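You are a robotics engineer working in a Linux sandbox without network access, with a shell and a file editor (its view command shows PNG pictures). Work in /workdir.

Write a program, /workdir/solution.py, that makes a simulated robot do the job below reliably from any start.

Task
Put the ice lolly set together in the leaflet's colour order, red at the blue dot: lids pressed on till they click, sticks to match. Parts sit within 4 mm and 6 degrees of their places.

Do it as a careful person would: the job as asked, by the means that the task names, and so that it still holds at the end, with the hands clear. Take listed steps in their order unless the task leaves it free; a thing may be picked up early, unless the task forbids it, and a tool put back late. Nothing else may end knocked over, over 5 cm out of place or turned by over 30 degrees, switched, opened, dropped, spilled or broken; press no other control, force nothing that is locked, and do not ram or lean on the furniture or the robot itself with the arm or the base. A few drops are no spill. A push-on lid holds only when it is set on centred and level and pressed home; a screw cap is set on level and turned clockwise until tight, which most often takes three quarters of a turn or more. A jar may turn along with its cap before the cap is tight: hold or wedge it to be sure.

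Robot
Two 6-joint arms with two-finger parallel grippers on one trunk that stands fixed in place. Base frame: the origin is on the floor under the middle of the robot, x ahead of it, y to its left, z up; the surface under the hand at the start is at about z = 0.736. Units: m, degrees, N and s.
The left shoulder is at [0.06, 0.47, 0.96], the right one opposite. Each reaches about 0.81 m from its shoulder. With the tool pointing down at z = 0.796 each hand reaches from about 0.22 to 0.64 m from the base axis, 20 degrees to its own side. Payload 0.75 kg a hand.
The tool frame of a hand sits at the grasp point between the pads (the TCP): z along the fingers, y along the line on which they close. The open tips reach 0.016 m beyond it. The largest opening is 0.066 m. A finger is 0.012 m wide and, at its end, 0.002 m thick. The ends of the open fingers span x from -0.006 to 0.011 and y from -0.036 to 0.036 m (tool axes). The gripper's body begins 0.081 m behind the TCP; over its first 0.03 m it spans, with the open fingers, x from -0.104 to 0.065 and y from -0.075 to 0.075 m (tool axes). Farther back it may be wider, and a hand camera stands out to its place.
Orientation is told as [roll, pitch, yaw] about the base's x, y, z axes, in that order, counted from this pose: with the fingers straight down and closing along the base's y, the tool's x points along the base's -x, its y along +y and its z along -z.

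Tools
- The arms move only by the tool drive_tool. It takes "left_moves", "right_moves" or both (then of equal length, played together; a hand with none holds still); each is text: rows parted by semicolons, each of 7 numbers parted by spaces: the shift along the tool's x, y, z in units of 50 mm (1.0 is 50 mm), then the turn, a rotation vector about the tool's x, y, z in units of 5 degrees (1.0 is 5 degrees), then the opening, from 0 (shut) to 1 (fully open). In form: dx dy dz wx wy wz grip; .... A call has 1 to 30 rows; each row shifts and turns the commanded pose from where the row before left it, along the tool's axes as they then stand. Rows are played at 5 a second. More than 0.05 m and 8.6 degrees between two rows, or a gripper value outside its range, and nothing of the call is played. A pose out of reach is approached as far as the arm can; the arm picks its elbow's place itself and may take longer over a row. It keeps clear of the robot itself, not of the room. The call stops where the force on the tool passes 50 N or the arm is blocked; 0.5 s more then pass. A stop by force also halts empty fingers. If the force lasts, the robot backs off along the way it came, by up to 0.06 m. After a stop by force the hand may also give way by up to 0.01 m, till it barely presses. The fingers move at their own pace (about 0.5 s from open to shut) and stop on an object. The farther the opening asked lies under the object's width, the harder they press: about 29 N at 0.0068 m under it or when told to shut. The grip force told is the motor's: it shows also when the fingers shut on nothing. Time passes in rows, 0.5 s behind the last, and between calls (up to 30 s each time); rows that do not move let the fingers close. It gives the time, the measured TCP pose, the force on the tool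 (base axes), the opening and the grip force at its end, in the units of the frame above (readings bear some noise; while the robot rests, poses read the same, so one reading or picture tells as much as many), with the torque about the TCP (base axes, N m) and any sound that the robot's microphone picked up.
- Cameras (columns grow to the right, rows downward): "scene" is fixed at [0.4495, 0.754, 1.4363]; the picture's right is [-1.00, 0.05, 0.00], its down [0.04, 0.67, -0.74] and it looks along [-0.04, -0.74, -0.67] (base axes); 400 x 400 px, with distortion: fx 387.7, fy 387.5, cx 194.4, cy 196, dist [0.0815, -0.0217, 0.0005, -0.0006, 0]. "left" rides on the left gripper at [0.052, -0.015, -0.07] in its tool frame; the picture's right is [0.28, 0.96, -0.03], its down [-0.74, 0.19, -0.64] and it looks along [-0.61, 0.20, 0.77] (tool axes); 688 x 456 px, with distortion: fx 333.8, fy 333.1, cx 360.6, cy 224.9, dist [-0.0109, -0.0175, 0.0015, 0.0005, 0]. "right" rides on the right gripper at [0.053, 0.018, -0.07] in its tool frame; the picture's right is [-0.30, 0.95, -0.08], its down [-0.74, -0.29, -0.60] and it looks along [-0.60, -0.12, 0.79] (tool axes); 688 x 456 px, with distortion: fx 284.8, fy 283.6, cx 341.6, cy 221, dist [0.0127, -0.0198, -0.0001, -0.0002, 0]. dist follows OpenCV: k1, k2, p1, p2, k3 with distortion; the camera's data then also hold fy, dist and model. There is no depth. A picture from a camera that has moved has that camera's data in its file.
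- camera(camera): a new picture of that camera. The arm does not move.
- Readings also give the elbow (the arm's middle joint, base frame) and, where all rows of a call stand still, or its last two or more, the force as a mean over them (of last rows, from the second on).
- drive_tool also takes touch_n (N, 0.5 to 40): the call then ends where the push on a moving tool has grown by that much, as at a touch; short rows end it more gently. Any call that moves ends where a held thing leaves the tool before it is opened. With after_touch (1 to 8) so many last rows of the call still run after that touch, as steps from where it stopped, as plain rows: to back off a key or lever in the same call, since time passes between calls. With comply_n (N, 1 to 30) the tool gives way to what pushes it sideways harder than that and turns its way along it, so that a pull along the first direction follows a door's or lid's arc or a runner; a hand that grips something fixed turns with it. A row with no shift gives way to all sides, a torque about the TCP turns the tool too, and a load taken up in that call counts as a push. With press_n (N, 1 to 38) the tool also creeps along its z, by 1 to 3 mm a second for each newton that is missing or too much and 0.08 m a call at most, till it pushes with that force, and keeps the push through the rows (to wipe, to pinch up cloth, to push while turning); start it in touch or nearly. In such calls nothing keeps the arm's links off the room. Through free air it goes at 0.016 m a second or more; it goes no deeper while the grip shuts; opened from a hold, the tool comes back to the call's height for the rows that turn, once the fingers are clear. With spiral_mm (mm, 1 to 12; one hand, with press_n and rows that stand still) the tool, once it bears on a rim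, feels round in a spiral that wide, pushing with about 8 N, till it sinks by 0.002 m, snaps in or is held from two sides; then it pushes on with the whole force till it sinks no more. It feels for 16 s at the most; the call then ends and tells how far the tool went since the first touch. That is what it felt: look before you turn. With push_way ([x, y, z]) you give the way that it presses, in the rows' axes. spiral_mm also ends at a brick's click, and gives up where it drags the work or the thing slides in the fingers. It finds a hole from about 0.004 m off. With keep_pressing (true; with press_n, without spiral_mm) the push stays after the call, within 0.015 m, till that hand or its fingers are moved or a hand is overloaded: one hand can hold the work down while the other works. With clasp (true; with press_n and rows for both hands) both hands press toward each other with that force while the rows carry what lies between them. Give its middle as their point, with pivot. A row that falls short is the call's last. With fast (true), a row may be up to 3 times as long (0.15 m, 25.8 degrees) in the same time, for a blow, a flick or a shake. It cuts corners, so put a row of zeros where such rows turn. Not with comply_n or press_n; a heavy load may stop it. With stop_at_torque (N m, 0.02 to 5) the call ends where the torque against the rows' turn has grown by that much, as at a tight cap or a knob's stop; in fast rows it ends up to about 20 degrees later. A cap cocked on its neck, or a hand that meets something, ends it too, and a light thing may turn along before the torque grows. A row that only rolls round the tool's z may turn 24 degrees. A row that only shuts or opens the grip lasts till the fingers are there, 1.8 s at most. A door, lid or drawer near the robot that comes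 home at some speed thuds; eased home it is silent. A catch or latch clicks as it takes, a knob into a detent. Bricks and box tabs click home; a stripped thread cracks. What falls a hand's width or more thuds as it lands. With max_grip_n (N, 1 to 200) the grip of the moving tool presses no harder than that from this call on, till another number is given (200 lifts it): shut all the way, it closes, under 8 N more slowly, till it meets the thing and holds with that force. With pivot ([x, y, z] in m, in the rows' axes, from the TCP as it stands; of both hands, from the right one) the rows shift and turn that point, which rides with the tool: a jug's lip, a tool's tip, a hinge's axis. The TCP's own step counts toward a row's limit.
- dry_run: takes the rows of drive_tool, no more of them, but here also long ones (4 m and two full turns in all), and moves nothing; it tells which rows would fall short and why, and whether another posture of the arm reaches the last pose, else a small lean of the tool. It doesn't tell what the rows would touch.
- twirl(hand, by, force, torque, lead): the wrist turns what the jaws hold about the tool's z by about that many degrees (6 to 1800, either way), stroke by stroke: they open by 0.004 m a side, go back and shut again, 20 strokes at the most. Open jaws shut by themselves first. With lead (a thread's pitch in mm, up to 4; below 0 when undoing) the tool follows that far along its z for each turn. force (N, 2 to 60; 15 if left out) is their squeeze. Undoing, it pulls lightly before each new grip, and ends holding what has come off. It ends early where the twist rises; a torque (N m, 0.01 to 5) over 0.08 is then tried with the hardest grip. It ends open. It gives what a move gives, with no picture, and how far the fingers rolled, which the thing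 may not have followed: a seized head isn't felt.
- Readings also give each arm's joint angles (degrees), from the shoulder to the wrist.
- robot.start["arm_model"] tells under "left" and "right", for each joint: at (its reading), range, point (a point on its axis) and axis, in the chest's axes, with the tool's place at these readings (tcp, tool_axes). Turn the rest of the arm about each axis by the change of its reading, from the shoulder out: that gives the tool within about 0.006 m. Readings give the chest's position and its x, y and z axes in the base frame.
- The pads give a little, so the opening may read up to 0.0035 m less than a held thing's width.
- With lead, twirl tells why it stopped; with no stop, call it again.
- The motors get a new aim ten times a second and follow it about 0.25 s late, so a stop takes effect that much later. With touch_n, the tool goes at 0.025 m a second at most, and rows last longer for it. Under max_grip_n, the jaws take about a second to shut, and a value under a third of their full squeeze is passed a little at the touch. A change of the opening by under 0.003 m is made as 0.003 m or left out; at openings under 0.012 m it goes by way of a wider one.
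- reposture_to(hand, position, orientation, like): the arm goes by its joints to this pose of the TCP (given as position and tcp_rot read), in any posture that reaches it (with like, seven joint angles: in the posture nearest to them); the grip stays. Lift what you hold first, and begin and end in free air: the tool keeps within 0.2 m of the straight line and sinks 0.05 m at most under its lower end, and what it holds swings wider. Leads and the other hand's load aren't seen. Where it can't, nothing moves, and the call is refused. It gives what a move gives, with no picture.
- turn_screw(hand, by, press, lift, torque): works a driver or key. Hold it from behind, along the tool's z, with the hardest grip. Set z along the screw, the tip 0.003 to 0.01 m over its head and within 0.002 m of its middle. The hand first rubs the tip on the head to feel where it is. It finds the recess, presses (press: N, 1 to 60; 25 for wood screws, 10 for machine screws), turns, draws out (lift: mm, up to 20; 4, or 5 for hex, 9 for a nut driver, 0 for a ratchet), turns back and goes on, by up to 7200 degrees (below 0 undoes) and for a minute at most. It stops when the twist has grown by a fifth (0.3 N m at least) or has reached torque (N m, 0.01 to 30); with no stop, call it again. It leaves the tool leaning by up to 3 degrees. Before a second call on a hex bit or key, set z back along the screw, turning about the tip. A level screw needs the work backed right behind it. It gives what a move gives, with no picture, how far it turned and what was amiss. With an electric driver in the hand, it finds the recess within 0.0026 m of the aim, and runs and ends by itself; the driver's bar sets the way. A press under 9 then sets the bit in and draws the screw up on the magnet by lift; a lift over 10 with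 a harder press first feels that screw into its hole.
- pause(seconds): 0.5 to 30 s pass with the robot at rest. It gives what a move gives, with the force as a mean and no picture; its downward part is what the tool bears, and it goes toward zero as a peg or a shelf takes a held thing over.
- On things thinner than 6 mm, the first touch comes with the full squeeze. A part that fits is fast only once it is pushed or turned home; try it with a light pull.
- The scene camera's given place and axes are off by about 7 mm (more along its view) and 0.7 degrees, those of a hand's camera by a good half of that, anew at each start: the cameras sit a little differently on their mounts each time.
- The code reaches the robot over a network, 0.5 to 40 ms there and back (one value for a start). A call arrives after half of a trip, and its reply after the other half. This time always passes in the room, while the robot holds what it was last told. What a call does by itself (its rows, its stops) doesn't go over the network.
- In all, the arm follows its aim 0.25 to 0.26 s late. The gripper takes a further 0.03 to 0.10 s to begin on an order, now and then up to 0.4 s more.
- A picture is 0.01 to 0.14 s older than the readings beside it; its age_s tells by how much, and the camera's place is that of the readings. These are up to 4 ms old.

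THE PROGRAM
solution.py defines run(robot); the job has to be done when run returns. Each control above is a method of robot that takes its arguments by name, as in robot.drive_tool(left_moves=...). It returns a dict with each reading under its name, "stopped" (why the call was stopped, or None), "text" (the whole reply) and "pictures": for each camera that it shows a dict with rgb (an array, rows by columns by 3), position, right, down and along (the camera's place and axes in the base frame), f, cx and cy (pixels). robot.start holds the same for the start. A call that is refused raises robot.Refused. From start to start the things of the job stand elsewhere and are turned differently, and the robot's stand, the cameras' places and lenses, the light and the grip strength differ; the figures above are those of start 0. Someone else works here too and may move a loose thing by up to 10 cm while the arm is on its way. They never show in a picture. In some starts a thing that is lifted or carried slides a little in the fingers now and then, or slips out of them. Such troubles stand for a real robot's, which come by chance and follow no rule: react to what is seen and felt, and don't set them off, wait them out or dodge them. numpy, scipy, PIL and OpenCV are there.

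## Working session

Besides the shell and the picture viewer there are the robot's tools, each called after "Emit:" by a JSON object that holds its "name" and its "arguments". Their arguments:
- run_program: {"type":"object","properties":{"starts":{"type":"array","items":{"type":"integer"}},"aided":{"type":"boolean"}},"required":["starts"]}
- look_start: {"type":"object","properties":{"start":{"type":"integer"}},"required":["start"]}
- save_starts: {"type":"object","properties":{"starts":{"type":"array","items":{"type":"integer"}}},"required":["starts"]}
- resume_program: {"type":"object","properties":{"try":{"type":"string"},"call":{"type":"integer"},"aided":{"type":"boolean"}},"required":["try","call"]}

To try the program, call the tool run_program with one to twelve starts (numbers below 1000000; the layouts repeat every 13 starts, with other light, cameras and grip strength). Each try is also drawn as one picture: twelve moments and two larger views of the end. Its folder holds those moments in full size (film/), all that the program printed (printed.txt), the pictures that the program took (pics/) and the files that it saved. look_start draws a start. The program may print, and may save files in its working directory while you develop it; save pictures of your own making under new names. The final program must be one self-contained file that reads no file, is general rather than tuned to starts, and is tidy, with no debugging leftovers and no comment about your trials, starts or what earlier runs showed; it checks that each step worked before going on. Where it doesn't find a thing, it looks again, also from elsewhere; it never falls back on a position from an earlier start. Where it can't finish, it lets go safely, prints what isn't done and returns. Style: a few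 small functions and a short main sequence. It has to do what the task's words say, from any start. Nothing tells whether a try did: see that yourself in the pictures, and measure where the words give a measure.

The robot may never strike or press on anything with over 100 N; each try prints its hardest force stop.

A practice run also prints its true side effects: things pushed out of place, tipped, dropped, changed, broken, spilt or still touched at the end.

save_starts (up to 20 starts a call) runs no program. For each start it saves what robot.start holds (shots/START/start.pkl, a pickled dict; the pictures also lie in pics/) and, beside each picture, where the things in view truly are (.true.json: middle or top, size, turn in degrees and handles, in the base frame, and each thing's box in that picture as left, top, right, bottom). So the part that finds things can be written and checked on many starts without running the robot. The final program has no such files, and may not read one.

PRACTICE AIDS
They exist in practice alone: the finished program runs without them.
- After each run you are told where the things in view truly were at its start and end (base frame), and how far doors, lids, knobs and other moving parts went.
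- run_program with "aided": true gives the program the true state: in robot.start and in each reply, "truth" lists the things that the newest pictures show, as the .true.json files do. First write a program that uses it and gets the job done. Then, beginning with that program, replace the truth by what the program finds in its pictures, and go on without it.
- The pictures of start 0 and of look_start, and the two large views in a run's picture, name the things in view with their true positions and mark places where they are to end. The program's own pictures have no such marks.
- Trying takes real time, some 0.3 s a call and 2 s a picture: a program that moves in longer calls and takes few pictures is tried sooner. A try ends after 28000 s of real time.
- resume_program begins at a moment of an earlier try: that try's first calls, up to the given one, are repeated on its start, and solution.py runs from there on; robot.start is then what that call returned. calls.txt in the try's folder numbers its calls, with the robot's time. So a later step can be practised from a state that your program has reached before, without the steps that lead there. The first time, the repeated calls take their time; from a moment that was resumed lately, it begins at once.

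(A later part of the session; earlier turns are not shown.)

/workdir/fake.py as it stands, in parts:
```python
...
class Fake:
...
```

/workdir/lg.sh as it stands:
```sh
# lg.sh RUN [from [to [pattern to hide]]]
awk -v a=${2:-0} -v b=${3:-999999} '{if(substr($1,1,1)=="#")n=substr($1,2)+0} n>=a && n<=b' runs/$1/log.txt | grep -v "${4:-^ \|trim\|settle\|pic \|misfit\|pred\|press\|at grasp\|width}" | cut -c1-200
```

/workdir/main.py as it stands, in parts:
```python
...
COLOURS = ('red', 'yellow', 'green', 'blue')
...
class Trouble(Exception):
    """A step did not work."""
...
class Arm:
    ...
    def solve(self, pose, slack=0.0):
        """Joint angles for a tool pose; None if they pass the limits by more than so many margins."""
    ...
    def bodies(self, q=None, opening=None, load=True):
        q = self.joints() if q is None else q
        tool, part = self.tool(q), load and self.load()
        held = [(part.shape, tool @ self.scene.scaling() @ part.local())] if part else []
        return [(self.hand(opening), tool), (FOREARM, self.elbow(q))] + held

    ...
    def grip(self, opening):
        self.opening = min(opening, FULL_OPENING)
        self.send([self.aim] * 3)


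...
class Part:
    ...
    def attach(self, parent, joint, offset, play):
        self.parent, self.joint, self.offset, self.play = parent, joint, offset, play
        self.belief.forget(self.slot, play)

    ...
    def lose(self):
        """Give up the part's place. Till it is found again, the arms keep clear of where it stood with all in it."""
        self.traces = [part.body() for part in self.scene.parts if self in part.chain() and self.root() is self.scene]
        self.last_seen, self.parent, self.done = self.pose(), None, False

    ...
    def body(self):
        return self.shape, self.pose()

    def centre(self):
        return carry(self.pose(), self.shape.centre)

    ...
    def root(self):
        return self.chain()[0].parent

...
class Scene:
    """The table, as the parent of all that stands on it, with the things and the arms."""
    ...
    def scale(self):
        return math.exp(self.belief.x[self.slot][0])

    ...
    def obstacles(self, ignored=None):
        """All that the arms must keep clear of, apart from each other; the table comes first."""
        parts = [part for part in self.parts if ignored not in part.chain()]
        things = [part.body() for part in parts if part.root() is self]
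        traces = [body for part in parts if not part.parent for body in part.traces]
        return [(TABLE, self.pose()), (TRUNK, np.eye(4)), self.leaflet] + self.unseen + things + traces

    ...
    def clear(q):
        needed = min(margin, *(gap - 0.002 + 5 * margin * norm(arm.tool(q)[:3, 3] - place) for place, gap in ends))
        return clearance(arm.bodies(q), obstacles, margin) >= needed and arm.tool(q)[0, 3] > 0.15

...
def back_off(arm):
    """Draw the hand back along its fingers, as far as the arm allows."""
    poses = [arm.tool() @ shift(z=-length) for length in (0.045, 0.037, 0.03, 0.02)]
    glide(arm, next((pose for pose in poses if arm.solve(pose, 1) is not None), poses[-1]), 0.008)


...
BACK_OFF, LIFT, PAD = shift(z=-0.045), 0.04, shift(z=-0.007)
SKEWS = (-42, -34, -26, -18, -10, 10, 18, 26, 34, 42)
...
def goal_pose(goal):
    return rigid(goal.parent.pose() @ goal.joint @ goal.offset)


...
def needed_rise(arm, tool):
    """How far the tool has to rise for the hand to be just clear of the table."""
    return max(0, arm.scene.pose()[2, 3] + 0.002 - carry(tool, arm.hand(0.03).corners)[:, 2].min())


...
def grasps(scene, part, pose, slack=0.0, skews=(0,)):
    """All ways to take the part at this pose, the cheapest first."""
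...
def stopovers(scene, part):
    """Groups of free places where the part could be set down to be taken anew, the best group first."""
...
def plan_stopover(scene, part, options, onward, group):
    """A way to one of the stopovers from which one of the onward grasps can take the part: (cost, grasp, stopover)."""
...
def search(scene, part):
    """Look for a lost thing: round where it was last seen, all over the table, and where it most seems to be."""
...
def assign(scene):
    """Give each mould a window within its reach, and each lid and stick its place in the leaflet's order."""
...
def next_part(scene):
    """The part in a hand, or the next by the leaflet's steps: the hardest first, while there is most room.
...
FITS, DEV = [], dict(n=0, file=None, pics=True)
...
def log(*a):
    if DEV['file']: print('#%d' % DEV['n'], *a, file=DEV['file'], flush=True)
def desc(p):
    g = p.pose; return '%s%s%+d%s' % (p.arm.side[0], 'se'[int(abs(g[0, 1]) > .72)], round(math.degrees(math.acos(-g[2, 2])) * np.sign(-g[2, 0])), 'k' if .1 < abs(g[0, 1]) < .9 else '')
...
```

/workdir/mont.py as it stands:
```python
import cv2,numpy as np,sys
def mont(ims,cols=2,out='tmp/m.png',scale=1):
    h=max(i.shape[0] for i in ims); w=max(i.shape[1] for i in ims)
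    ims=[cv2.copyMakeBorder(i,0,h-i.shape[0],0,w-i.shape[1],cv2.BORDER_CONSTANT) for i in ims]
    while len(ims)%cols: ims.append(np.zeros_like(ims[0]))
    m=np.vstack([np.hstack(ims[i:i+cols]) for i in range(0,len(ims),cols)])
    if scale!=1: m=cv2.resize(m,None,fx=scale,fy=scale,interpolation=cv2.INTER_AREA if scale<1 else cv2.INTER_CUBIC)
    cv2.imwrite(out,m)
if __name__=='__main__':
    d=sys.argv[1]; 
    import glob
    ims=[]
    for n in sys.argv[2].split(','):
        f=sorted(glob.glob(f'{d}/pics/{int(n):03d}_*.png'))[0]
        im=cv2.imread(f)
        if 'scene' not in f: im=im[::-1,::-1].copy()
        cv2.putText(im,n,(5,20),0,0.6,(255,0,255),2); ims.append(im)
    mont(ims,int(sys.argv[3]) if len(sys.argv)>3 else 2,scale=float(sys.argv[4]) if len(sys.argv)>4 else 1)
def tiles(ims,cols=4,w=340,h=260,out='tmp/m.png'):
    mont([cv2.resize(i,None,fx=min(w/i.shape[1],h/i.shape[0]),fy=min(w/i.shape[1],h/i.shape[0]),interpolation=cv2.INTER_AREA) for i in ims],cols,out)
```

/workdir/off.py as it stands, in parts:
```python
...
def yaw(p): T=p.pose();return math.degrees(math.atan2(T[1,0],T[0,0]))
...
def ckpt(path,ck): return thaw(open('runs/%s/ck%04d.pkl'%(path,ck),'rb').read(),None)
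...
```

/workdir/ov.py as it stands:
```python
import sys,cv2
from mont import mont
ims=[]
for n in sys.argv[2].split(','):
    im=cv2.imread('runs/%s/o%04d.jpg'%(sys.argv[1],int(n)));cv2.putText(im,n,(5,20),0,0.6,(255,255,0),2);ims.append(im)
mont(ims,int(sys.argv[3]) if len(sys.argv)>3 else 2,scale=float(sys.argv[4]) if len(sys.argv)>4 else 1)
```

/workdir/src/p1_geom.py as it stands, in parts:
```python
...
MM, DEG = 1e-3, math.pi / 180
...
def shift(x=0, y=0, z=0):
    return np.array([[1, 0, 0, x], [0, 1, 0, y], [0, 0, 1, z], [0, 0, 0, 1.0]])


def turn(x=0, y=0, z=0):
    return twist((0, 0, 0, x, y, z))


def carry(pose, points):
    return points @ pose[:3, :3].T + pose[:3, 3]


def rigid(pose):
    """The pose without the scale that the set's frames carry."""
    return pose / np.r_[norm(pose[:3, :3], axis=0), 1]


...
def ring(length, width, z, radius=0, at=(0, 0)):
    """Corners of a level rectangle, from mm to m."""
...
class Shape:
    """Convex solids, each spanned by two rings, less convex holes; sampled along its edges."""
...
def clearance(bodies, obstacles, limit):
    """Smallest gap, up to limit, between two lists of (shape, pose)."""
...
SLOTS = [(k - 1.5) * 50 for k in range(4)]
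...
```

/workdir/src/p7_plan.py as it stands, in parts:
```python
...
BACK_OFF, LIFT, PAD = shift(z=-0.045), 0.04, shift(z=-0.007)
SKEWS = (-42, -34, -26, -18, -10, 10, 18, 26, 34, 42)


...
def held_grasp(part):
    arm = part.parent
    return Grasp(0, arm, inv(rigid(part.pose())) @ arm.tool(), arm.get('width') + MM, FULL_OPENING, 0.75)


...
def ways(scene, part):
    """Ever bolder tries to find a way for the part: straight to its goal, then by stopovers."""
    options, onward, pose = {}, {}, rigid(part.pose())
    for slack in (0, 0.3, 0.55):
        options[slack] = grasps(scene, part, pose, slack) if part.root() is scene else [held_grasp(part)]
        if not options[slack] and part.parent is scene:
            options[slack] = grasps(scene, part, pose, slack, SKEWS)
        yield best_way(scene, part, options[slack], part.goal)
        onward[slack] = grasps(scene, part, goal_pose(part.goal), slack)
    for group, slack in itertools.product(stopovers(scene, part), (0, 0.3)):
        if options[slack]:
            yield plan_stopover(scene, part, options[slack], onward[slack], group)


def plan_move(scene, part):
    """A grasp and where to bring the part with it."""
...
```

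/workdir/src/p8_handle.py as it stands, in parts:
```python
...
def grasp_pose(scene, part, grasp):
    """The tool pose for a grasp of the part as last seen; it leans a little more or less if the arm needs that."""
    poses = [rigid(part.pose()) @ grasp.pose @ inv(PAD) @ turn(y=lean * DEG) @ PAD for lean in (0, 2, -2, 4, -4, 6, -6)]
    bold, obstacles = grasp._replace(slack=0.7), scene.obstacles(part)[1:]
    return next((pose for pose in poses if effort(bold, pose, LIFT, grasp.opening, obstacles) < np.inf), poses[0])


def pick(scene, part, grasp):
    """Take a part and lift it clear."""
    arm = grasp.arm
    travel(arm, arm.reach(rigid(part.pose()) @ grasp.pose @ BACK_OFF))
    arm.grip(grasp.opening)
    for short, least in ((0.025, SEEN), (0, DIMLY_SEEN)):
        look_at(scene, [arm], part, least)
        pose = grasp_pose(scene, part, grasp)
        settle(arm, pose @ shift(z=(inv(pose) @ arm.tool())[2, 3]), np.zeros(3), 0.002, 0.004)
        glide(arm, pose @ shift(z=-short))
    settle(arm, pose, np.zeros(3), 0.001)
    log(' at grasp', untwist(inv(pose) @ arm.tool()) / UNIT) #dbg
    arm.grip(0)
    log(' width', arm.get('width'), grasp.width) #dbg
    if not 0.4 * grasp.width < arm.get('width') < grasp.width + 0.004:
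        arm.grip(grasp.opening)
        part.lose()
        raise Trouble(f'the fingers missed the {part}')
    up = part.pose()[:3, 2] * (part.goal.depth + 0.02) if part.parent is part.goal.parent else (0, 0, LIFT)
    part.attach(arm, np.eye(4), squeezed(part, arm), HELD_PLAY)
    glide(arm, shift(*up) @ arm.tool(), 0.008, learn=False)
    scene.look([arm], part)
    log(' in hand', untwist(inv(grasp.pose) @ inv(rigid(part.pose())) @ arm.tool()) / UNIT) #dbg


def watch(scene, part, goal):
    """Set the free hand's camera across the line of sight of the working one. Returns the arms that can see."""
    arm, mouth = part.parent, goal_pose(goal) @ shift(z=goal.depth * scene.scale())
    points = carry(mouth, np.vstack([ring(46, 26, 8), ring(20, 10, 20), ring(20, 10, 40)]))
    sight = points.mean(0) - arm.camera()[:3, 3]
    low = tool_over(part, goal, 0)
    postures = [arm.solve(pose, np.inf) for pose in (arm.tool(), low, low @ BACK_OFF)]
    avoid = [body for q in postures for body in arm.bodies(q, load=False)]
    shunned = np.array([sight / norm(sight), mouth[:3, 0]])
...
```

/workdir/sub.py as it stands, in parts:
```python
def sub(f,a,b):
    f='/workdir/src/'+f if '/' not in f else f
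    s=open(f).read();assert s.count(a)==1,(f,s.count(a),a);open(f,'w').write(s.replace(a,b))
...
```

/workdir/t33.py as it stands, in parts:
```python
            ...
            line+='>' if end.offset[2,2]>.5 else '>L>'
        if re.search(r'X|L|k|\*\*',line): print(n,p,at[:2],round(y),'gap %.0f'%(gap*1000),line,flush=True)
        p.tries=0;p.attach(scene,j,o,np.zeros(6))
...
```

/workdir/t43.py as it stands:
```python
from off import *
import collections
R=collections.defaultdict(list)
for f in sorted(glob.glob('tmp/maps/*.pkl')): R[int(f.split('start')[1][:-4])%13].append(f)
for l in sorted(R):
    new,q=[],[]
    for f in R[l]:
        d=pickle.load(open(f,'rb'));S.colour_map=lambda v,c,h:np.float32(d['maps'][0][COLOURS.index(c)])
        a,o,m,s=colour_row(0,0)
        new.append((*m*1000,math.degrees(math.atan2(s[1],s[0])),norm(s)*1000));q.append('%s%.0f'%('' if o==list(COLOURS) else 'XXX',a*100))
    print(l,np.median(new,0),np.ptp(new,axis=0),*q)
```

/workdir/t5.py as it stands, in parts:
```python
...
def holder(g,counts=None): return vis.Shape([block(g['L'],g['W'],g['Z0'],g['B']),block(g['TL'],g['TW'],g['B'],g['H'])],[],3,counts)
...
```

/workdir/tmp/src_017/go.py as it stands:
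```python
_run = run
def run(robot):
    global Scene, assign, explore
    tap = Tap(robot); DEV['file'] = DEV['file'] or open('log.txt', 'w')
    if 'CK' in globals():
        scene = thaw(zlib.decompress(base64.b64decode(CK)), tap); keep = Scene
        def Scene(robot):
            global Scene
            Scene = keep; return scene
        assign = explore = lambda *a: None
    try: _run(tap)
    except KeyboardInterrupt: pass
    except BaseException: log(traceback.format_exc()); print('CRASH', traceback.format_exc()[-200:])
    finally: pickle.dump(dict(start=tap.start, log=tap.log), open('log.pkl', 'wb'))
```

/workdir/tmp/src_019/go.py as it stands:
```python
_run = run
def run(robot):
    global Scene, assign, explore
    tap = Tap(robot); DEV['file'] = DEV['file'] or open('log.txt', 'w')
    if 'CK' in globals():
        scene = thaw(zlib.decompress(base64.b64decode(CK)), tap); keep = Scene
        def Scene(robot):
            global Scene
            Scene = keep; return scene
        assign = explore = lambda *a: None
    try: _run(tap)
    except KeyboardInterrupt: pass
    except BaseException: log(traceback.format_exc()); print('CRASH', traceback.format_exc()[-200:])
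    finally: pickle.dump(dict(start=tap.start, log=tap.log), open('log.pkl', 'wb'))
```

```bash
cd /workdir && cat > t44.py <<'E'
from off import *
scene=ckpt('031_start249',727);p=scene.sticks['blue'];DEV['file']=None
print([scene.belief.x[a.offsets]/DEG for a in scene.arms],scene.pose()[2,3],p.centre(),yaw(p))
pose=rigid(p.pose())
for slack in (0,.3,.55,.7,.9):
    o=grasps(scene,p,pose,slack);print(slack,[(desc(g),round(g.cost,1),round(carry(g.pose,np.zeros(3))[2]*1000)) for g in o[:8]])
    k=grasps(scene,p,pose,slack,SKEWS);print('  skew',[(desc(g),round(g.cost,1)) for g in k[:8]])
    if o:
        on=grasps(scene,p,goal_pose(p.goal),0)
        for group in stopovers(scene,p):
            r=plan_stopover(scene,p,o,on,group);print('   stop',len(group),r[0],r[1] and desc(r[1]))
for a in scene.arms:
  for q in (1,3):
    for lean in range(-75,76,5):
        tool=pose@shift(z=.097*scene.scale())@turn(z=q*90*DEG)@turn(y=(180-lean)*DEG)@PAD
        j=a.solve(tool,4);j2=a.solve(shift(z=.04)@tool,np.inf)
        if j is not None: print(a.side,q,lean,(j-scene.belief.x[a.offsets])/DEG,(j2-scene.belief.x[a.offsets])/DEG,'%.1f'%(1000*clearance(a.bodies(j,.04,load=False),scene.obstacles(p)[1:],.02)),needed_rise(a,tool))
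E
python3 t44.py; cat src/p1_geom.py | sed -n 95,171p
```

```text
[array([-0.84,  0.44, -0.18,  2.69, -0.63,  0.41]), array([-0.52,  0.18,  0.10,  1.06, -0.24,  1.55])] 0.7378983765993785 [ 0.62 -0.01  0.80] 84.23072251037604
0 []
  skew [('rs+60k', np.float64(2.9)), ('rs+52k', np.float64(3.1)), ('rs+52k', np.float64(3.2)), ('rs+60k', np.float64(3.3)), ('rs+68k', np.float64(3.3)), ('rs-68k', np.float64(3.4)), ('rs+44k', np.float64(3.7)), ('rs+52k', np.float64(3.7))]
0.3 []
  skew [('rs+56k', np.float64(2.9)), ('rs+59k', np.float64(2.9)), ('rs+62k', np.float64(3.0)), ('rs+50k', np.float64(3.1)), ('rs+53k', np.float64(3.1)), ('rs+53k', np.float64(3.1)), ('rs+65k', np.float64(3.2)), ('rs+56k', np.float64(3.2))]
0.55 [('le+62', np.float64(5.5), 107), ('le+65', np.float64(6.3), 107), ('le+68', np.float64(6.6), 106)]
  skew [('rs+56k', np.float64(2.9)), ('rs+59k', np.float64(2.9)), ('rs+62k', np.float64(3.0)), ('rs+50k', np.float64(3.1)), ('rs+53k', np.float64(3.1)), ('rs+53k', np.float64(3.1)), ('rs+65k', np.float64(3.2)), ('rs+56k', np.float64(3.2))]
   stop 3 10.452401860040922 le+62
   stop 490 16.977159524651327 le+65
0.7 [('le+62', np.float64(5.5), 107), ('le+65', np.float64(6.3), 107), ('le+68', np.float64(6.6), 106), ('le+71', np.float64(6.7), 106)]
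  skew [('rs+56k', np.float64(2.9)), ('rs+59k', np.float64(2.9)), ('rs+62k', np.float64(3.0)), ('rs+50k', np.float64(3.1)), ('rs+53k', np.float64(3.1)), ('rs+53k', np.float64(3.1)), ('rs+65k', np.float64(3.2)), ('rs+56k', np.float64(3.2))]
   stop 3 10.452401860040922 le+62
   stop 490 16.977159524651327 le+65
0.9 [('le+59', np.float64(4.5), 107), ('le+62', np.float64(5.5), 107), ('le+65', np.float64(6.3), 107), ('le+68', np.float64(6.6), 106), ('le+71', np.float64(6.7), 106)]
  skew [('rs+56k', np.float64(2.9)), ('rs+59k', np.float64(2.9)), ('rs+62k', np.float64(3.0)), ('rs+50k', np.float64(3.1)), ('rs+53k', np.float64(3.1)), ('rs+53k', np.float64(3.1)), ('rs+65k', np.float64(3.2)), ('rs+56k', np.float64(3.2))]
   stop 3 7.38383230454364 le+59
   stop 490 16.977159524651327 le+65
left 1 -75 [-51.17  69.70  41.57  89.73  45.31  72.53] [-51.17  64.73  43.70  86.86  45.26  76.58] -8.8 0
left 1 -70 [-50.82  68.64  40.23  80.34  43.97  81.06] [-50.82  64.06  41.60  76.99  44.45  85.68] 3.7 0
left 1 -65 [-50.37  68.32  37.51  69.93  43.87  90.84] [-50.37  64.16  38.08  66.38  45.05  95.75] 12.2 0
left 1 -60 [-49.83  68.99  32.95  58.98  45.48 101.45] [-49.83  65.35  32.53  55.56  47.51 106.35] 8.9 0
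left 1 -55 [-49.21  71.48  24.93  47.89  49.58 112.70] [-49.21  68.94  22.38  44.74  52.92 117.68] 7.7 0
left 3 55 [-49.21  71.48  24.93  47.89  49.58 -67.30] [-49.21  68.94  22.38  44.74  52.92 -62.32] 12.5 0
left 3 60 [-49.83  68.99  32.95  58.98  45.48 -78.55] [-49.83  65.35  32.53  55.56  47.51 -73.65] 11.6 0
left 3 65 [-50.37  68.32  37.51  69.93  43.87 -89.16] [-50.37  64.16  38.08  66.38  45.05 -84.25] 11.5 0
left 3 70 [-50.82  68.64  40.23  80.34  43.97 -98.94] [-50.82  64.06  41.60  76.99  44.45 -94.32] 3.7 0
left 3 75 [ -51.17   69.70   41.57   89.73   45.31 -107.47] [ -51.17   64.73   43.70   86.86   45.26 -103.42] -8.8 0
        self.solids, self.corners = len(solids), np.vstack([np.vstack(solid) for solid in solids])
        self.low, self.high = self.corners.min(0), self.corners.max(0)
        self.centre, self.radius = (self.low + self.high) / 2, norm(self.high - self.low) / 2
        starts, ends = np.swapaxes(lines, 0, 1)
        lengths = norm(ends - starts, axis=1)
        counts = np.round(lengths / (step * MM)).astype(int)
        self.edge = np.repeat(np.arange(len(lines)), counts)
        along = np.concatenate([(np.arange(count) + 0.5) / max(count, 1) for count in counts])
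        self.points = starts[self.edge] + (ends - starts)[self.edge] * along[:, None]
        self.tangents = ((ends - starts) / lengths[:, None])[self.edge]

    def cast(self, pose, rays):
        """Depth and surface normal at which rays from the origin first meet the shape at pose."""
        back = inv(pose)
        slope = self.normals @ (back[:3, :3] @ rays.T) + 1e-12
        reach = (self.offsets - self.normals @ back[:3, 3])[..., None] / slope
        ahead, behind = np.where(slope < 0, reach, -np.inf), np.where(slope > 0, reach, np.inf)
        enter, leave = ahead.max(1), behind.min(1)
        solid = np.arange(len(enter))[:, None] < self.solids
        depth = np.where(solid, enter, leave)
        inside = (depth[:, None] + 1e-7 > enter) & (depth[:, None] + 1e-7 < leave)
        real = inside[:, :self.solids].any(1) & ~inside[:, self.solids:].any(1) & (enter < leave) & (depth > 0)
        piece, ray = np.where(real, depth, np.inf).argmin(0), np.arange(len(rays))
        face = np.where(solid, ahead.argmax(1), behind.argmin(1))[piece, ray]
        normals = self.normals[piece, face] * np.where(solid[piece], 1, -1)
        return np.where(real[piece, ray], depth[piece, ray], np.inf), normals @ rigid(pose)[:3, :3].T

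    def distance(self, points, limit):
        """How near the points come to the solids, up to limit."""
        points = points[((points > self.low - limit) & (points < self.high + limit)).all(1)]
        heights = self.normals[:self.solids] @ points.T - self.offsets[:self.solids, :, None]
        return heights.max(1).min(initial=limit)


def clearance(bodies, obstacles, limit):
    """Smallest gap, up to limit, between two lists of (shape, pose)."""
    for (shape, pose), (other, other_pose) in itertools.product(bodies, obstacles):
        between = inv(pose) @ other_pose
        if norm(carry(between, other.centre) - shape.centre) < shape.radius + 1.1 * other.radius + limit:
            limit = shape.distance(carry(between, other.points), limit)
            limit = other.distance(carry(inv(between), shape.points), limit)
    return limit


def stick_face(y):
    half = [(10.9, 66), (11.65, 97), (10.7, 102.8), (8.15, 105.7), (4.1, 107.6)]
    return np.array([(x, y, z) for x, z in half + [(-x, z) for x, z in half[::-1]]]) * MM


@functools.lru_cache
def hand_shape(opening, camera_y):
    """Fingers, rail, bracket, camera and wrist in the tool frame; the arguments are in whole mm."""
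    sections = [(13, 2.5, 16), (50, 24, -41), (62, 28, -66), (56, 40, -82)]
    solids = [block(52, 148, -106, -81, at=(4, 0)), block(86, 48, -140, -85, at=(-63, 0)),
              block(44, 30, -104, -75, at=(42, camera_y)), block(60, 72, -230, -104)]
    for side in (1, -1):
        rings = [ring(wide, thick, z, at=(2, side * (opening + thick) / 2)) for wide, thick, z in sections]
        solids += zip(rings[1:], rings)
    return Shape(solids, step=6)


WINDOWS = [(k - 1.5) * 69.95 for k in range(4)]
SLOTS = [(k - 1.5) * 50 for k in range(4)]
SHAPES = {
    'stand': Shape([block(292, 80, 3.9, 4), block(291.6, 50.1, 44.6, 50.1)]
                   + [block(6, 50.1, 4, 44.6, at=(x, 0)) for x in (-142.8, 142.8)],
                   [block(45.2, 25.2, 44.5, 50.101, at=(x, 0)) for x in WINDOWS], step=4),
    'holder': Shape([block(200, 60, 1, 8), block(200, 28, 8, 38)], step=4),
    'mould': Shape([(ring(42, 22, 0, 3), ring(46, 26, 85, 3.8))], [(ring(36, 16, 3), ring(40, 20, 85.001))]),
    'lid': Shape([block(54, 34, 6, 17), block(38.5, 18.6, 0, 6.1)],
                 [block(48.2, 28, 10.1, 17.001), block(12.7, 4.45, -0.001, 10.101)], step=1.5),
    'stick': Shape([block(11.8, 3.2, 0, 66.1), (stick_face(-3.75), stick_face(3.75))], step=1.5),
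}
FOREARM = Shape([block(70, 70, -30, 300)], step=20)
TRUNK = Shape([block(380, 1100, 0, 885)], step=40)
TABLE = Shape([block(3000, 3000, -300, 0)], step=3000)
FAR_SIDE = Shape([(ring(400, 1000, 0), ring(200, 1000, 300, at=(100, 0)))], step=20)
```

```bash
cd /workdir && cat > e1.py <<'E'
from sub import *
sub('p7_plan.py','''SKEWS = (-42, -34, -26, -18, -10, 10, 18, 26, 34, 42)
''','''# A skew grasp turns the part as the fingers shut, and with a stick its holder, which may turn only a little.
SKEWS, SMALL_SKEWS = (-42, -34, -26, -18, -10, 10, 18, 26, 34, 42), (-20, -14, -8, 8, 14, 20)
''')
sub('p7_plan.py','''    for slack in (0, 0.3, 0.55):
        options[slack] = grasps(scene, part, pose, slack) if part.root() is scene else [held_grasp(part)]
        if not options[slack] and part.parent is scene:
            options[slack] = grasps(scene, part, pose, slack, SKEWS)
''','''    for slack in (0, 0.3, 0.6):
        options[slack] = grasps(scene, part, pose, slack) if part.root() is scene else [held_grasp(part)]
        if not options[slack] and (part.parent is scene or (part.parent is scene.holder and slack > 0.5)):
            options[slack] = grasps(scene, part, pose, slack, SKEWS if part.parent is scene else SMALL_SKEWS)
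''')
sub('p7_plan.py','''itertools.product(stopovers(scene, part), (0, 0.3)):''','''itertools.product(stopovers(scene, part), options):''')
sub('p8_handle.py','slack=0.7)','slack=0.75)')
E
python3 e1.py; cat > t45.py <<'E'
from off import *
import fake
# planner Monte Carlo over random layouts
rng=np.random.default_rng(int(sys.argv[1]));t0=time.time();N=0;bad=0;U=rng.uniform;DEV['file']=None
def world(seed):
    rng=np.random.default_rng(seed);U=rng.uniform
    scene=Scene(fake.Fake(0));scene.belief.x[scene.slot]=math.log(U(.93,1.07)),U(-.008,.01);s=scene.scale()
    for a in scene.arms: scene.belief.x[a.offsets]=rng.normal(0,1,6)*np.array([1,.5,.5,2,1,3])*DEG
    hx,hy=np.clip(rng.normal(.575,.03),.5,.64),U(-.15,.15);w=U(400,435)
    scene.leaflet=Shape([(ring(w, 200, 0, at=(0, 100)), ring(w, 10, 280, at=(0, 167)))], step=15),shift(hx+U(.07,.16),hy+U(-.06,.1),scene.pose()[2,3])@turn(z=U(-105,-80)*DEG)
    def put(p,f,gap):
        for k in range(200):
            x,y,a=f();p.attach(scene,shift(x/s,y/s),turn(z=a*DEG),np.zeros(6))
            if clearance([p.body()],[o for o in scene.obstacles(p)[2:]],gap)>=gap: return
    put(scene.holder,lambda:(hx+U(-.01,.01),hy,-90+np.clip(rng.normal(0,13),-35,35)),.02)
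    for p,x in zip(scene.sticks.values(),rng.permutation(SLOTS)): p.attach(scene.holder,shift(x*MM,0,8*MM),np.eye(4),np.zeros(6))
    put(scene.stand,lambda:(U(.3,.44),U(-.1,.11),rng.choice([0,180])+rng.choice([U(0,180),90+U(-15,15)])),.03)
    for p in scene.moulds: put(p,lambda:(U(.33,.66),U(.06,.46),U(0,360)),.025)
    for p in scene.lids.values(): put(p,lambda:(U(.3,.69),U(-.39,-.06),U(0,360)),.025)
    scene.order=list(COLOURS);return scene
if __name__=='__main__':
  seed=int(sys.argv[1])
  while time.time()-t0<int(sys.argv[2]):
    seed+=1;scene=world(seed);assign(scene);N+=1;out='';t=time.time()
    while p:=next_part(scene):
        at,y,line=p.centre(),yaw(p),'';p.tries+=1;keep=p.parent
        for k in range(3):
            try: gr,end=plan_move(scene,p)
            except Trouble: line+='X';p.parent=keep;p.tries+=2*(p.tries>3);break
            line+=desc(gr)+('*' if gr.slack==.3 else '**' if gr.slack else '');p.attach(*end[:3],np.zeros(6));keep=p.parent
            if end.parent is p.goal.parent: p.done=True;break
            line+='>H>' if end.parent is scene.holder else '>' if end.offset[2,2]>.5 else '>L>'
        if p.tries>=8: p.tries=10
        if re.search(r'X|L|k|\*\*',line): out+=' %s(%.2f,%.2f,%d)%s'%(p.kind[0],*at[:2],y%180,line)
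    fail=not all(p.done for p in scene.parts if p.goal);bad+=fail
    if out: print(seed,'FAIL'*fail,out,'%.0fs'%(time.time()-t),flush=True)
  print('N',N,'bad',bad)
E
python3 build.py off; (NB=1 OMP_NUM_THREADS=1 python3 t45.py 1000 480 > tmp/a.txt 2>&1 & NB=1 OMP_NUM_THREADS=1 python3 t45.py 2000 480 > tmp/b.txt 2>&1; wait); cat tmp/a.txt tmp/b.txt
```

```text
1003   l(0.66,-0.31,79)rs+32** 20s
1005   l(0.67,-0.07,169)rs+53k*>rs+36 27s
1007   s(0.64,0.17,88)le+52>L>re-68 23s
1015   s(0.63,0.03,94)ls+50k** s(0.63,-0.02,94)re+65*>L>le+60 58s
1020   l(0.68,-0.20,155)rs+36k 19s
N 22 bad 0
2001   l(0.66,-0.13,92)rs-49k* 13s
2004   s(0.66,0.02,98)ls-55k** 15s
N 25 bad 0
```

```bash
cd /workdir && cat ck.py; cat src/go.py; cat build.py; python3 ck.py 031_start249 727; tail -22 solution.py | cut -c1-200
```

```text
# usage: ck.py RUNDIR CALL [parts] [key=value..] -> builds solution.py that resumes from that checkpoint
import sys,base64,zlib,os
d=open('runs/%s/ck%04d.pkl'%(sys.argv[1],int(sys.argv[2])),'rb').read()
open('src/ckpt.py','w').write("CK=%r\nDEV.update(parts=%s,%s)\n"%(base64.b64encode(zlib.compress(d)).decode(),sys.argv[3] if len(sys.argv)>3 else 99,','.join(sys.argv[4:])))
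os.system('python3 build.py dev ckpt go')
_run = run
def run(robot):
    global Scene, assign, take_stock
    tap = Tap(robot); DEV['file'] = DEV['file'] or open('log.txt', 'w')
    if 'CK' in globals():
        scene = thaw(zlib.decompress(base64.b64decode(CK)), tap); keep = Scene
        def Scene(robot):
            global Scene
            Scene = keep; return scene
        assign = take_stock = lambda *a: None
    try: _run(tap)
    except KeyboardInterrupt: pass
    except BaseException: log(traceback.format_exc()); print('CRASH', traceback.format_exc()[-200:])
    finally: pickle.dump(dict(start=tap.start, log=tap.log), open('log.pkl', 'wb'))
import glob,sys,re
full=''.join(open(f).read() for f in sorted(glob.glob('/workdir/src/p*.py')))
clean=''.join(l for l in full.splitlines(True) if not l.rstrip().endswith('#dbg'))
open('/workdir/final.py','w').write(clean)
extra=''.join(open('/workdir/src/%s.py'%n).read() for n in sys.argv[1:] if n!='off')
open('/workdir/main.py','w').write(full+open('/workdir/src/dev.py').read())
if 'off' not in sys.argv: open('/workdir/solution.py','w').write(full+extra if extra else clean)
    return scene
def checkpoint(scene):
    log('CHECKPOINT cpu %.0f' % time.process_time(), DEV.get('camera'), DEV.get('drive_tool'))
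    if DEV['pics']: Pick(open('ck%04d.pkl' % DEV['n'], 'wb')).dump((scene, DEV['n'], RNG.bit_generator.state))
    DEV['parts'] = DEV.get('parts', 99) - 1
    if DEV['parts'] < 0: raise KeyboardInterrupt
CK='eJzUvXdYj+/7P54I0SKrhFQqUUglo7OhoaK9F+29l6ZUGhRpSkYKJSNk05mdGdlSRpFdSDLC7/X9ft5nf/Q67uN+Fu/v9/u7/ug67vs+x3Ucz+vquq5zPM6EQXmXB3H975Yx3NXPOTRU3NzVPcA913Tqyty4XNkMnpBAl8Cw3IyBYc5BuaYZg13c/bzdPXIz+P6H
DEV.update(parts=99,)
_run = run
def run(robot):
    global Scene, assign, take_stock
    tap = Tap(robot); DEV['file'] = DEV['file'] or open('log.txt', 'w')
    if 'CK' in globals():
        scene = thaw(zlib.decompress(base64.b64decode(CK)), tap); keep = Scene
        def Scene(robot):
            global Scene
            Scene = keep; return scene
        assign = take_stock = lambda *a: None
    try: _run(tap)
    except KeyboardInterrupt: pass
    except BaseException: log(traceback.format_exc()); print('CRASH', traceback.format_exc()[-200:])
    finally: pickle.dump(dict(start=tap.start, log=tap.log), open('log.pkl', 'wb'))
```

Emit:
{"name": "resume_program", "arguments": {"try": "031_start249", "call": 727}}

```text
start 249: the program ran to its end; ended at 1008 s after 105 calls; force stops 0; side effects: none; picture: runs/032_start249/film.png
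truly, at the start (base frame, m): lolly stand middle [0.398, 0.048, 0.766], turned -154.0 degrees; lolly mould middle [0.489, 0.434, 0.785], turned -65.0 degrees; red lolly stick middle [0.627, 0.098, 0.805], turned -97.0 degrees; lolly mould middle [0.341, 0.274, 0.785], turned 66.0 degrees; yellow lolly stick middle [0.624, 0.045, 0.805], turned 83.0 degrees; lolly mould middle [0.411, 0.382, 0.785], turned 94.0 degrees; green lolly stick middle [0.637, 0.151, 0.805], turned -97.0 degrees; lolly mould middle [0.477, 0.335, 0.785], turned 93.0 degrees; blue lolly stick middle [0.615, -0.008, 0.805], turned 83.0 degrees; red drip lid middle [0.667, -0.314, 0.748], turned -26.0 degrees; yellow drip lid middle [0.584, -0.173, 0.748], turned 113.0 degrees; green drip lid middle [0.374, -0.233, 0.748], turned -152.0 degrees; blue drip lid middle [0.476, -0.276, 0.748], turned -100.0 degrees; stick holder middle [0.626, 0.072, 0.759], turned -97.0 degrees
truly, at the end (base frame, m): lolly stand middle [0.391, 0.042, 0.766], turned -155.0 degrees; lolly mould middle [0.425, 0.058, 0.79], turned 25.0 degrees; red lolly stick middle [0.493, 0.09, 0.827], turned -155.0 degrees; lolly mould middle [0.289, -0.006, 0.79], turned 25.0 degrees; yellow lolly stick middle [0.426, 0.058, 0.827], turned 24.0 degrees; lolly mould middle [0.357, 0.026, 0.79], turned 25.0 degrees; green lolly stick middle [0.358, 0.026, 0.827], turned -154.0 degrees; lolly mould middle [0.492, 0.089, 0.79], turned 25.0 degrees; blue lolly stick middle [0.289, -0.006, 0.827], turned 26.0 degrees; red drip lid middle [0.492, 0.089, 0.838], turned 25.0 degrees; yellow drip lid middle [0.425, 0.058, 0.838], turned -156.0 degrees; green drip lid middle [0.357, 0.026, 0.838], turned -154.0 degrees; blue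 drip lid middle [0.289, -0.006, 0.838], turned -155.0 degrees
The lolly set is put together.
```

```bash
cd /workdir && grep -h "MOVE\|at grasp\|in hand\|PECK" runs/032_start249/log.txt | cut -c1-90; cat > src/exp_skew.py <<'E'
_grasps = grasps
def grasps(scene, part, pose, slack=0.0, skews=(0,)):
    return [] if skews == (0,) and pose[0, 3] > .58 and pose[1, 3] < .02 and part.parent is scene.holder else _grasps(scene, part, pose, slack, skews)
E
python3 build.py dev ckpt exp_skew go
```

```text
#727 MOVE blue stick le+62 0.6
#738  at grasp [-1.04  0.18  0.25 -0.46 -0.27 -0.27]
#741  in hand [-1.25  0.20  0.99 -0.19 -1.30  0.11]
#762  PECK 0 -4.7
#770 MOVE blue stick le+28 0
#782  at grasp [0.39 0.78 0.93 0.06 0.05 0.47]
#785  in hand [-0.49  0.33 -0.08  0.17 -0.57  0.17]
#809  PECK 0 -3.5
```

Emit:
{"name": "resume_program", "arguments": {"try": "031_start249", "call": 727}}

```text
start 249: the program ran to its end; ended at 1283 s after 277 calls; force stops 1, the hardest at 50 N; side effects: none; picture: runs/033_start249/film.png
truly, at the start (base frame, m): lolly stand middle [0.398, 0.048, 0.766], turned -154.0 degrees; lolly mould middle [0.489, 0.434, 0.785], turned -65.0 degrees; red lolly stick middle [0.627, 0.098, 0.805], turned -97.0 degrees; lolly mould middle [0.341, 0.274, 0.785], turned 66.0 degrees; yellow lolly stick middle [0.624, 0.045, 0.805], turned 83.0 degrees; lolly mould middle [0.411, 0.382, 0.785], turned 94.0 degrees; green lolly stick middle [0.637, 0.151, 0.805], turned -97.0 degrees; lolly mould middle [0.477, 0.335, 0.785], turned 93.0 degrees; blue lolly stick middle [0.615, -0.008, 0.805], turned 83.0 degrees; red drip lid middle [0.667, -0.314, 0.748], turned -26.0 degrees; yellow drip lid middle [0.584, -0.173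, 0.748], turned 113.0 degrees; green drip lid middle [0.374, -0.233, 0.748], turned -152.0 degrees; blue drip lid middle [0.476, -0.276, 0.748], turned -100.0 degrees; stick holder middle [0.626, 0.072, 0.759], turned -97.0 degrees
truly, at the end (base frame, m): lolly stand middle [0.382, 0.039, 0.766], turned -154.0 degrees; lolly mould middle [0.416, 0.055, 0.79], turned 26.0 degrees; red lolly stick middle [0.483, 0.089, 0.827], turned -154.0 degrees; lolly mould middle [0.282, -0.012, 0.79], turned 26.0 degrees; yellow lolly stick middle [0.416, 0.055, 0.827], turned 25.0 degrees; lolly mould middle [0.349, 0.022, 0.79], turned 26.0 degrees; green lolly stick middle [0.349, 0.022, 0.827], turned -153.0 degrees; lolly mould middle [0.483, 0.089, 0.79], turned 26.0 degrees; blue lolly stick middle [0.281, -0.012, 0.827], turned 26.0 degrees; red drip lid middle [0.483, 0.089, 0.838], turned 26.0 degrees; yellow drip lid middle [0.416, 0.055, 0.838], turned -155.0 degrees; green drip lid middle [0.349, 0.022, 0.838], turned -153.0 degrees; blue drip lid middle [0.282, -0.012, 0.838], turned -154.0 degrees
blue stick: there is no way to bring the blue stick to its place
blue stick: the left arm was stopped
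blue stick: the left arm was stopped
The lolly set is put together.
```

```bash
cd /workdir && grep -h "MOVE\|at grasp\|in hand\|PECK\|width\|TROUBLE\|SEARCH\|nudged" runs/033_start249/log.txt | cut -c1-90
```

```text
#727 MOVE blue stick ls+62k 0.6
#743  at grasp [-1.13 -0.09  0.11  0.24  0.19 -0.00]
#744  width 0.0075 0.015886050116599985
#746  in hand [-3.22  1.55 -1.29 16.71  0.46  9.47]
#746 TROUBLE there is no way to bring the blue stick to its place
#756 SEARCH blue stick 0.12
#774 MOVE blue stick ls+47k 0.6
#789  at grasp [ 1.29  0.02  0.74 -0.16  0.33 -0.40]
#790  width 0.0076 0.013689096476368092
#792  in hand [-0.84  0.93  0.22 10.36  0.04  7.86]
#793 TROUBLE the left arm was stopped
#796 SEARCH blue stick 0.12
#817 MOVE blue stick ls+47k 0.6
#828  at grasp [-0.29  0.51  0.92 -0.36 -0.04 -0.18]
#829  width 0.0079 0.013693035653393863
#831  in hand [-1.50  0.57  1.57 10.19 -0.06  7.65]
#832 TROUBLE the left arm was stopped
#840 SEARCH blue stick 0.12
#857 MOVE blue stick ls+44 0
#865  at grasp [ 0.83 -0.03  0.50  0.22  0.03 -0.31]
#866  width 0.0074 0.008025853532593016
#868  in hand [ 0.67  0.12  0.64  0.27 -0.97  0.21]
#873   nudged white stand
#878   nudged white stand
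#886   nudged white stand
#886   nudged blue lid
#886  PECK 0 0.3
#921  PECK 1 -2.2
#924  PECK 1 -2.4
#950  PECK 2 -0.9
#953  PECK 2 -1.3
#967  PECK 3 -0.3
#983  PECK 4 -3.6
```

```bash
cd /workdir && sh lg.sh 033_start249 740 860 'settle\|trim' | cut -c1-220; python3 ov.py 033_start249 737,746,792,831
```

```text
#743  at grasp [-1.13 -0.09  0.11  0.24  0.19 -0.00]
#744  width 0.0075 0.015886050116599985
#746   pic 746 l stick:1.00/2/80 stick:1.00/0/79
#746  in hand [-3.22  1.55 -1.29 16.71  0.46  9.47]
#746 TROUBLE there is no way to bring the blue stick to its place
#756 CHECKPOINT cpu 85 [2.46 3.00] [74.93 26.00]
#756 SEARCH blue stick 0.12
#774  gone wood holder
#774  found wood holder on table [588.41  68.89 757.74] [0.00 0.00 1.00] 0.92
#774  found blue stick on wood holder [621.22  -5.32 801.19] [-0.00  0.06  1.00] 0.99
#774 MOVE blue stick ls+47k 0.6
#777   pic 777 l holder:0.93/2/34 holder:0.98/2/34 stick:1.00/2/126 stick:1.00/4/126
#780   pic 780 l holder:0.97/1/35 holder:0.99/1/34 stick:1.00/0/128 stick:1.00/3/128
#789  at grasp [ 1.29  0.02  0.74 -0.16  0.33 -0.40]
#790  width 0.0076 0.013689096476368092
#792   pic 792 l stick:0.92/2/94 stick:0.90/0/97
#792  in hand [-0.84  0.93  0.22 10.36  0.04  7.86]
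#793   TEXT ['stopped in row 6 (left hand): the arm was blocked; the commanded pose is now the measured one']
#793 TROUBLE the left arm was stopped
#796 CHECKPOINT cpu 91 [ 9.78 12.00] [152.36  57.00]
#796 SEARCH blue stick 0.12
#817  found blue stick on wood holder [621.96   0.45 801.81] [-0.00  0.06  1.00] 1.00
#817 MOVE blue stick ls+47k 0.6
#820   pic 820 l holder:- holder:- stick:1.00/2/123 stick:1.00/5/124
#825   pic 825 l holder:0.94/4/34 holder:0.97/1/34 stick:1.00/7/130 stick:1.00/3/130
#828  at grasp [-0.29  0.51  0.92 -0.36 -0.04 -0.18]
#829  width 0.0079 0.013693035653393863
#831   pic 831 l stick:0.91/4/91 stick:0.87/1/98
#831  in hand [-1.50  0.57  1.57 10.19 -0.06  7.65]
#832   TEXT ['stopped in row 4 (left hand): the force on the tool passed its limit at 50 N (the readings are from after the stop); the commanded pose is now the measured one']
#832 TROUBLE the left arm was stopped
#840 CHECKPOINT cpu 97 [16.03 21.00] [252.61  92.00]
#840 SEARCH blue stick 0.12
#857  gone wood holder
#857  found wood holder on table [558.67 112.49 757.55] [0.00 0.00 1.00] 0.92
#857  found blue stick on wood holder [594.32  40.85 801.55] [-0.00  0.06  1.00] 0.99
#857 MOVE blue stick ls+44 0
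#860   pic 860 l holder:1.00/2/34 holder:1.00/2/34 stick:0.98/6/124 stick:0.98/4/125[ WARN:0@0.008] global loadsave.cpp:275 findDecoder imread_('runs/033_start249/o0737.jpg'): can't open/read file: check file path/integrity
Traceback (most recent call last):
  File "/workdir/ov.py", line 6, in <module>
    mont(ims,int(sys.argv[3]) if len(sys.argv)>3 else 2,scale=float(sys.argv[4]) if len(sys.argv)>4 else 1)
    ~~~~^^^^^^^^^^^^^^^^^^^^^^^^^^^^^^^^^^^^^^^^^^^^^^^^^^^^^^^^^^^^^^^^^^^^^^^^^^^^^^^^^^^^^^^^^^^^^^^^^^^
  File "/workdir/mont.py", line 3, in mont
    h=max(i.shape[0] for i in ims); w=max(i.shape[1] for i in ims)
  File "/workdir/mont.py", line 3, in <genexpr>
    h=max(i.shape[0] for i in ims); w=max(i.shape[1] for i in ims)
          ^^^^^^^
AttributeError: 'NoneType' object has no attribute 'shape'
```

View /workdir/runs/033_start249/film.png

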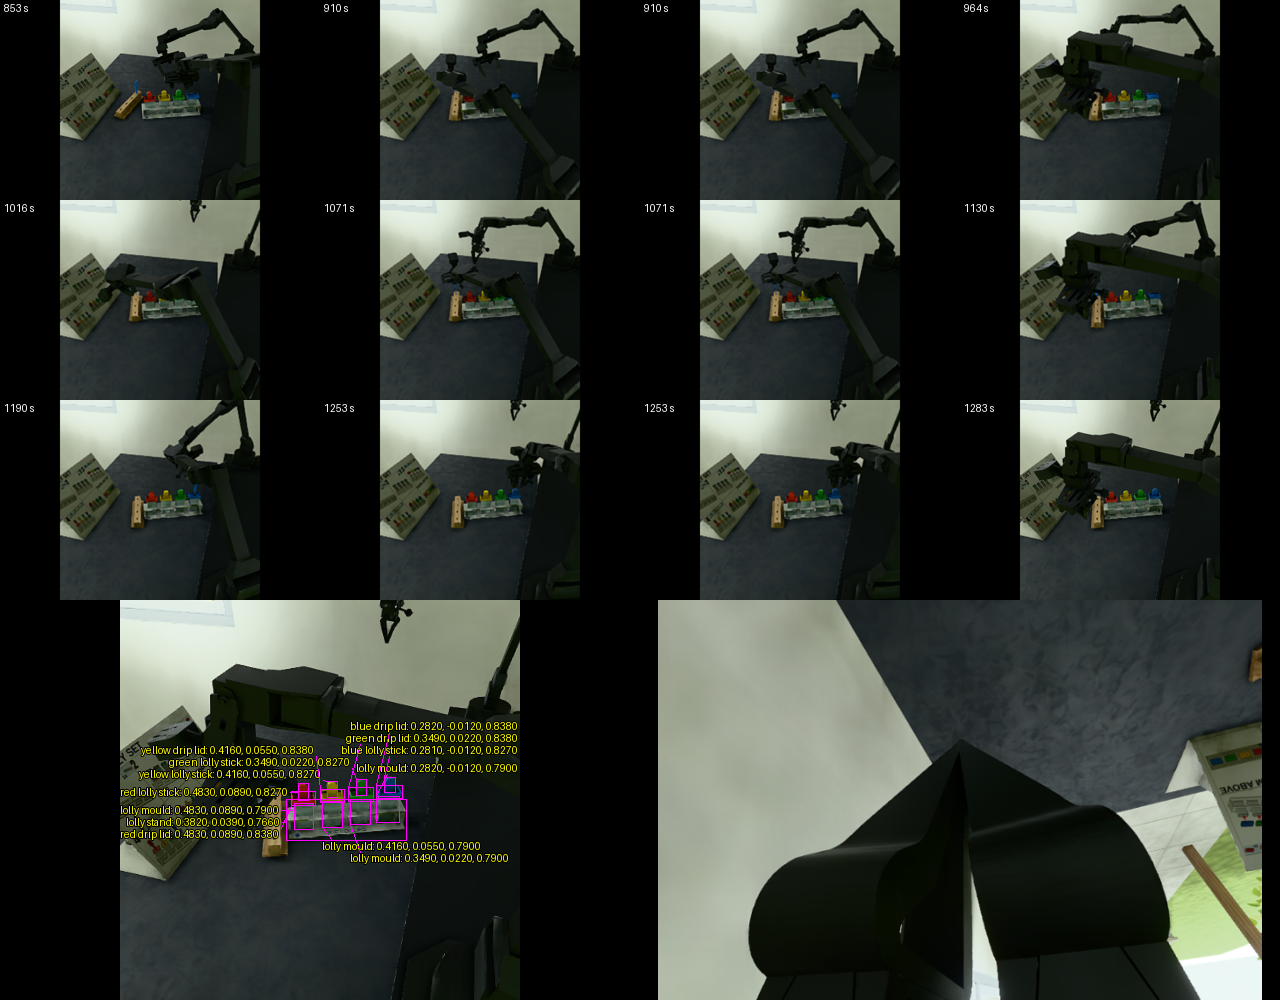

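```bash
cd /workdir && cat > e1.py <<'E'
from sub import *
sub('p8_handle.py','''def pick(scene, part, grasp):
    """Take a part and lift it clear."""
''','''def take_hold(scene, part, grasp):
    """Go to a part, looking at it twice on the way, and shut the fingers on it."""
''')
sub('p8_handle.py','''        raise Trouble(f'the fingers missed the {part}')
    up = part''','''        raise Trouble(f'the fingers missed the {part}')


def swivel(scene, stick, grasp):
    """Turn the holder a little by a skew squeeze on a stick, which would jam in its slot if it were lifted so."""
    take_hold(scene, stick, grasp)
    grasp.arm.grip(grasp.opening)
    scene.holder.lose()
    back_off(grasp.arm)


def pick(scene, part, grasp):
    """Take a part and lift it clear."""
    arm = grasp.arm
    take_hold(scene, part, grasp)
    up = part''')
sub('p9_job.py','''        pick(scene, part, grasp)
''','''        if part.parent is scene.holder and 0.1 < abs(grasp.pose[0, 1]) < 0.9:
            return swivel(scene, part, grasp)
        pick(scene, part, grasp)
''')
E
python3 e1.py; cat > src/exp_skew.py <<'E'
_grasps = grasps
def grasps(scene, part, pose, slack=0.0, skews=(0,)):
    return [g for g in _grasps(scene, part, pose, slack, skews) if abs(g.pose[0, 1]) < .9 or pose[0, 3] < .58 or pose[1, 3] > .02]
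E
python3 build.py dev ckpt exp_skew go
```

```text
(no output)
```

Emit:
{"name": "resume_program", "arguments": {"try": "031_start249", "call": 727}}

```text
start 249: the program ran to its end; ended at 1041 s after 98 calls; force stops 0; side effects: none; picture: runs/034_start249/film.png
truly, at the start (base frame, m): lolly stand middle [0.398, 0.048, 0.766], turned -154.0 degrees; lolly mould middle [0.489, 0.434, 0.785], turned -65.0 degrees; red lolly stick middle [0.627, 0.098, 0.805], turned -97.0 degrees; lolly mould middle [0.341, 0.274, 0.785], turned 66.0 degrees; yellow lolly stick middle [0.624, 0.045, 0.805], turned 83.0 degrees; lolly mould middle [0.411, 0.382, 0.785], turned 94.0 degrees; green lolly stick middle [0.637, 0.151, 0.805], turned -97.0 degrees; lolly mould middle [0.477, 0.335, 0.785], turned 93.0 degrees; blue lolly stick middle [0.615, -0.008, 0.805], turned 83.0 degrees; red drip lid middle [0.667, -0.314, 0.748], turned -26.0 degrees; yellow drip lid middle [0.584, -0.173, 0.748], turned 113.0 degrees; green drip lid middle [0.374, -0.233, 0.748], turned -152.0 degrees; blue drip lid middle [0.476, -0.276, 0.748], turned -100.0 degrees; stick holder middle [0.626, 0.072, 0.759], turned -97.0 degrees
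truly, at the end (base frame, m): lolly stand middle [0.391, 0.042, 0.766], turned -155.0 degrees; lolly mould middle [0.425, 0.058, 0.79], turned 25.0 degrees; red lolly stick middle [0.493, 0.09, 0.827], turned -155.0 degrees; lolly mould middle [0.289, -0.005, 0.79], turned 25.0 degrees; yellow lolly stick middle [0.426, 0.058, 0.827], turned 24.0 degrees; lolly mould middle [0.357, 0.026, 0.79], turned 25.0 degrees; green lolly stick middle [0.358, 0.026, 0.827], turned -154.0 degrees; lolly mould middle [0.492, 0.089, 0.79], turned 25.0 degrees; blue lolly stick middle [0.288, -0.005, 0.827], turned 25.0 degrees; red drip lid middle [0.492, 0.089, 0.838], turned 25.0 degrees; yellow drip lid middle [0.425, 0.058, 0.838], turned -156.0 degrees; green drip lid middle [0.357, 0.026, 0.838], turned -155.0 degrees; blue drip lid middle [0.289, -0.005, 0.838], turned -155.0 degrees
The lolly set is put together.
```

```bash
cd /workdir && grep -h "MOVE\|at grasp\|in hand\|PECK\|width\|TROUBLE\|SEARCH\|nudged\|found" runs/034_start249/log.txt | cut -c1-90
```

```text
#727 MOVE blue stick ls+62k 0.6
#743  at grasp [ 1.48  1.06 -0.24  0.05  0.29 -0.18]
#744  width 0.0075 0.015886050116599985
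#746 SEARCH wood holder 0.12
#764  found wood holder on table [589.08  65.72 757.65] [ 0.00 -0.00  1.00] 0.95
#764 MOVE blue stick ls+52 0
#777  at grasp [ 0.82 -1.23  0.22 -0.14  0.24  0.51]
#778  width 0.0074 0.008025086326913925
#780  in hand [ 0.52  0.00  0.34  0.02  0.31 -0.05]
#797  PECK 0 -1.9
#800  PECK 0 -2.9
```

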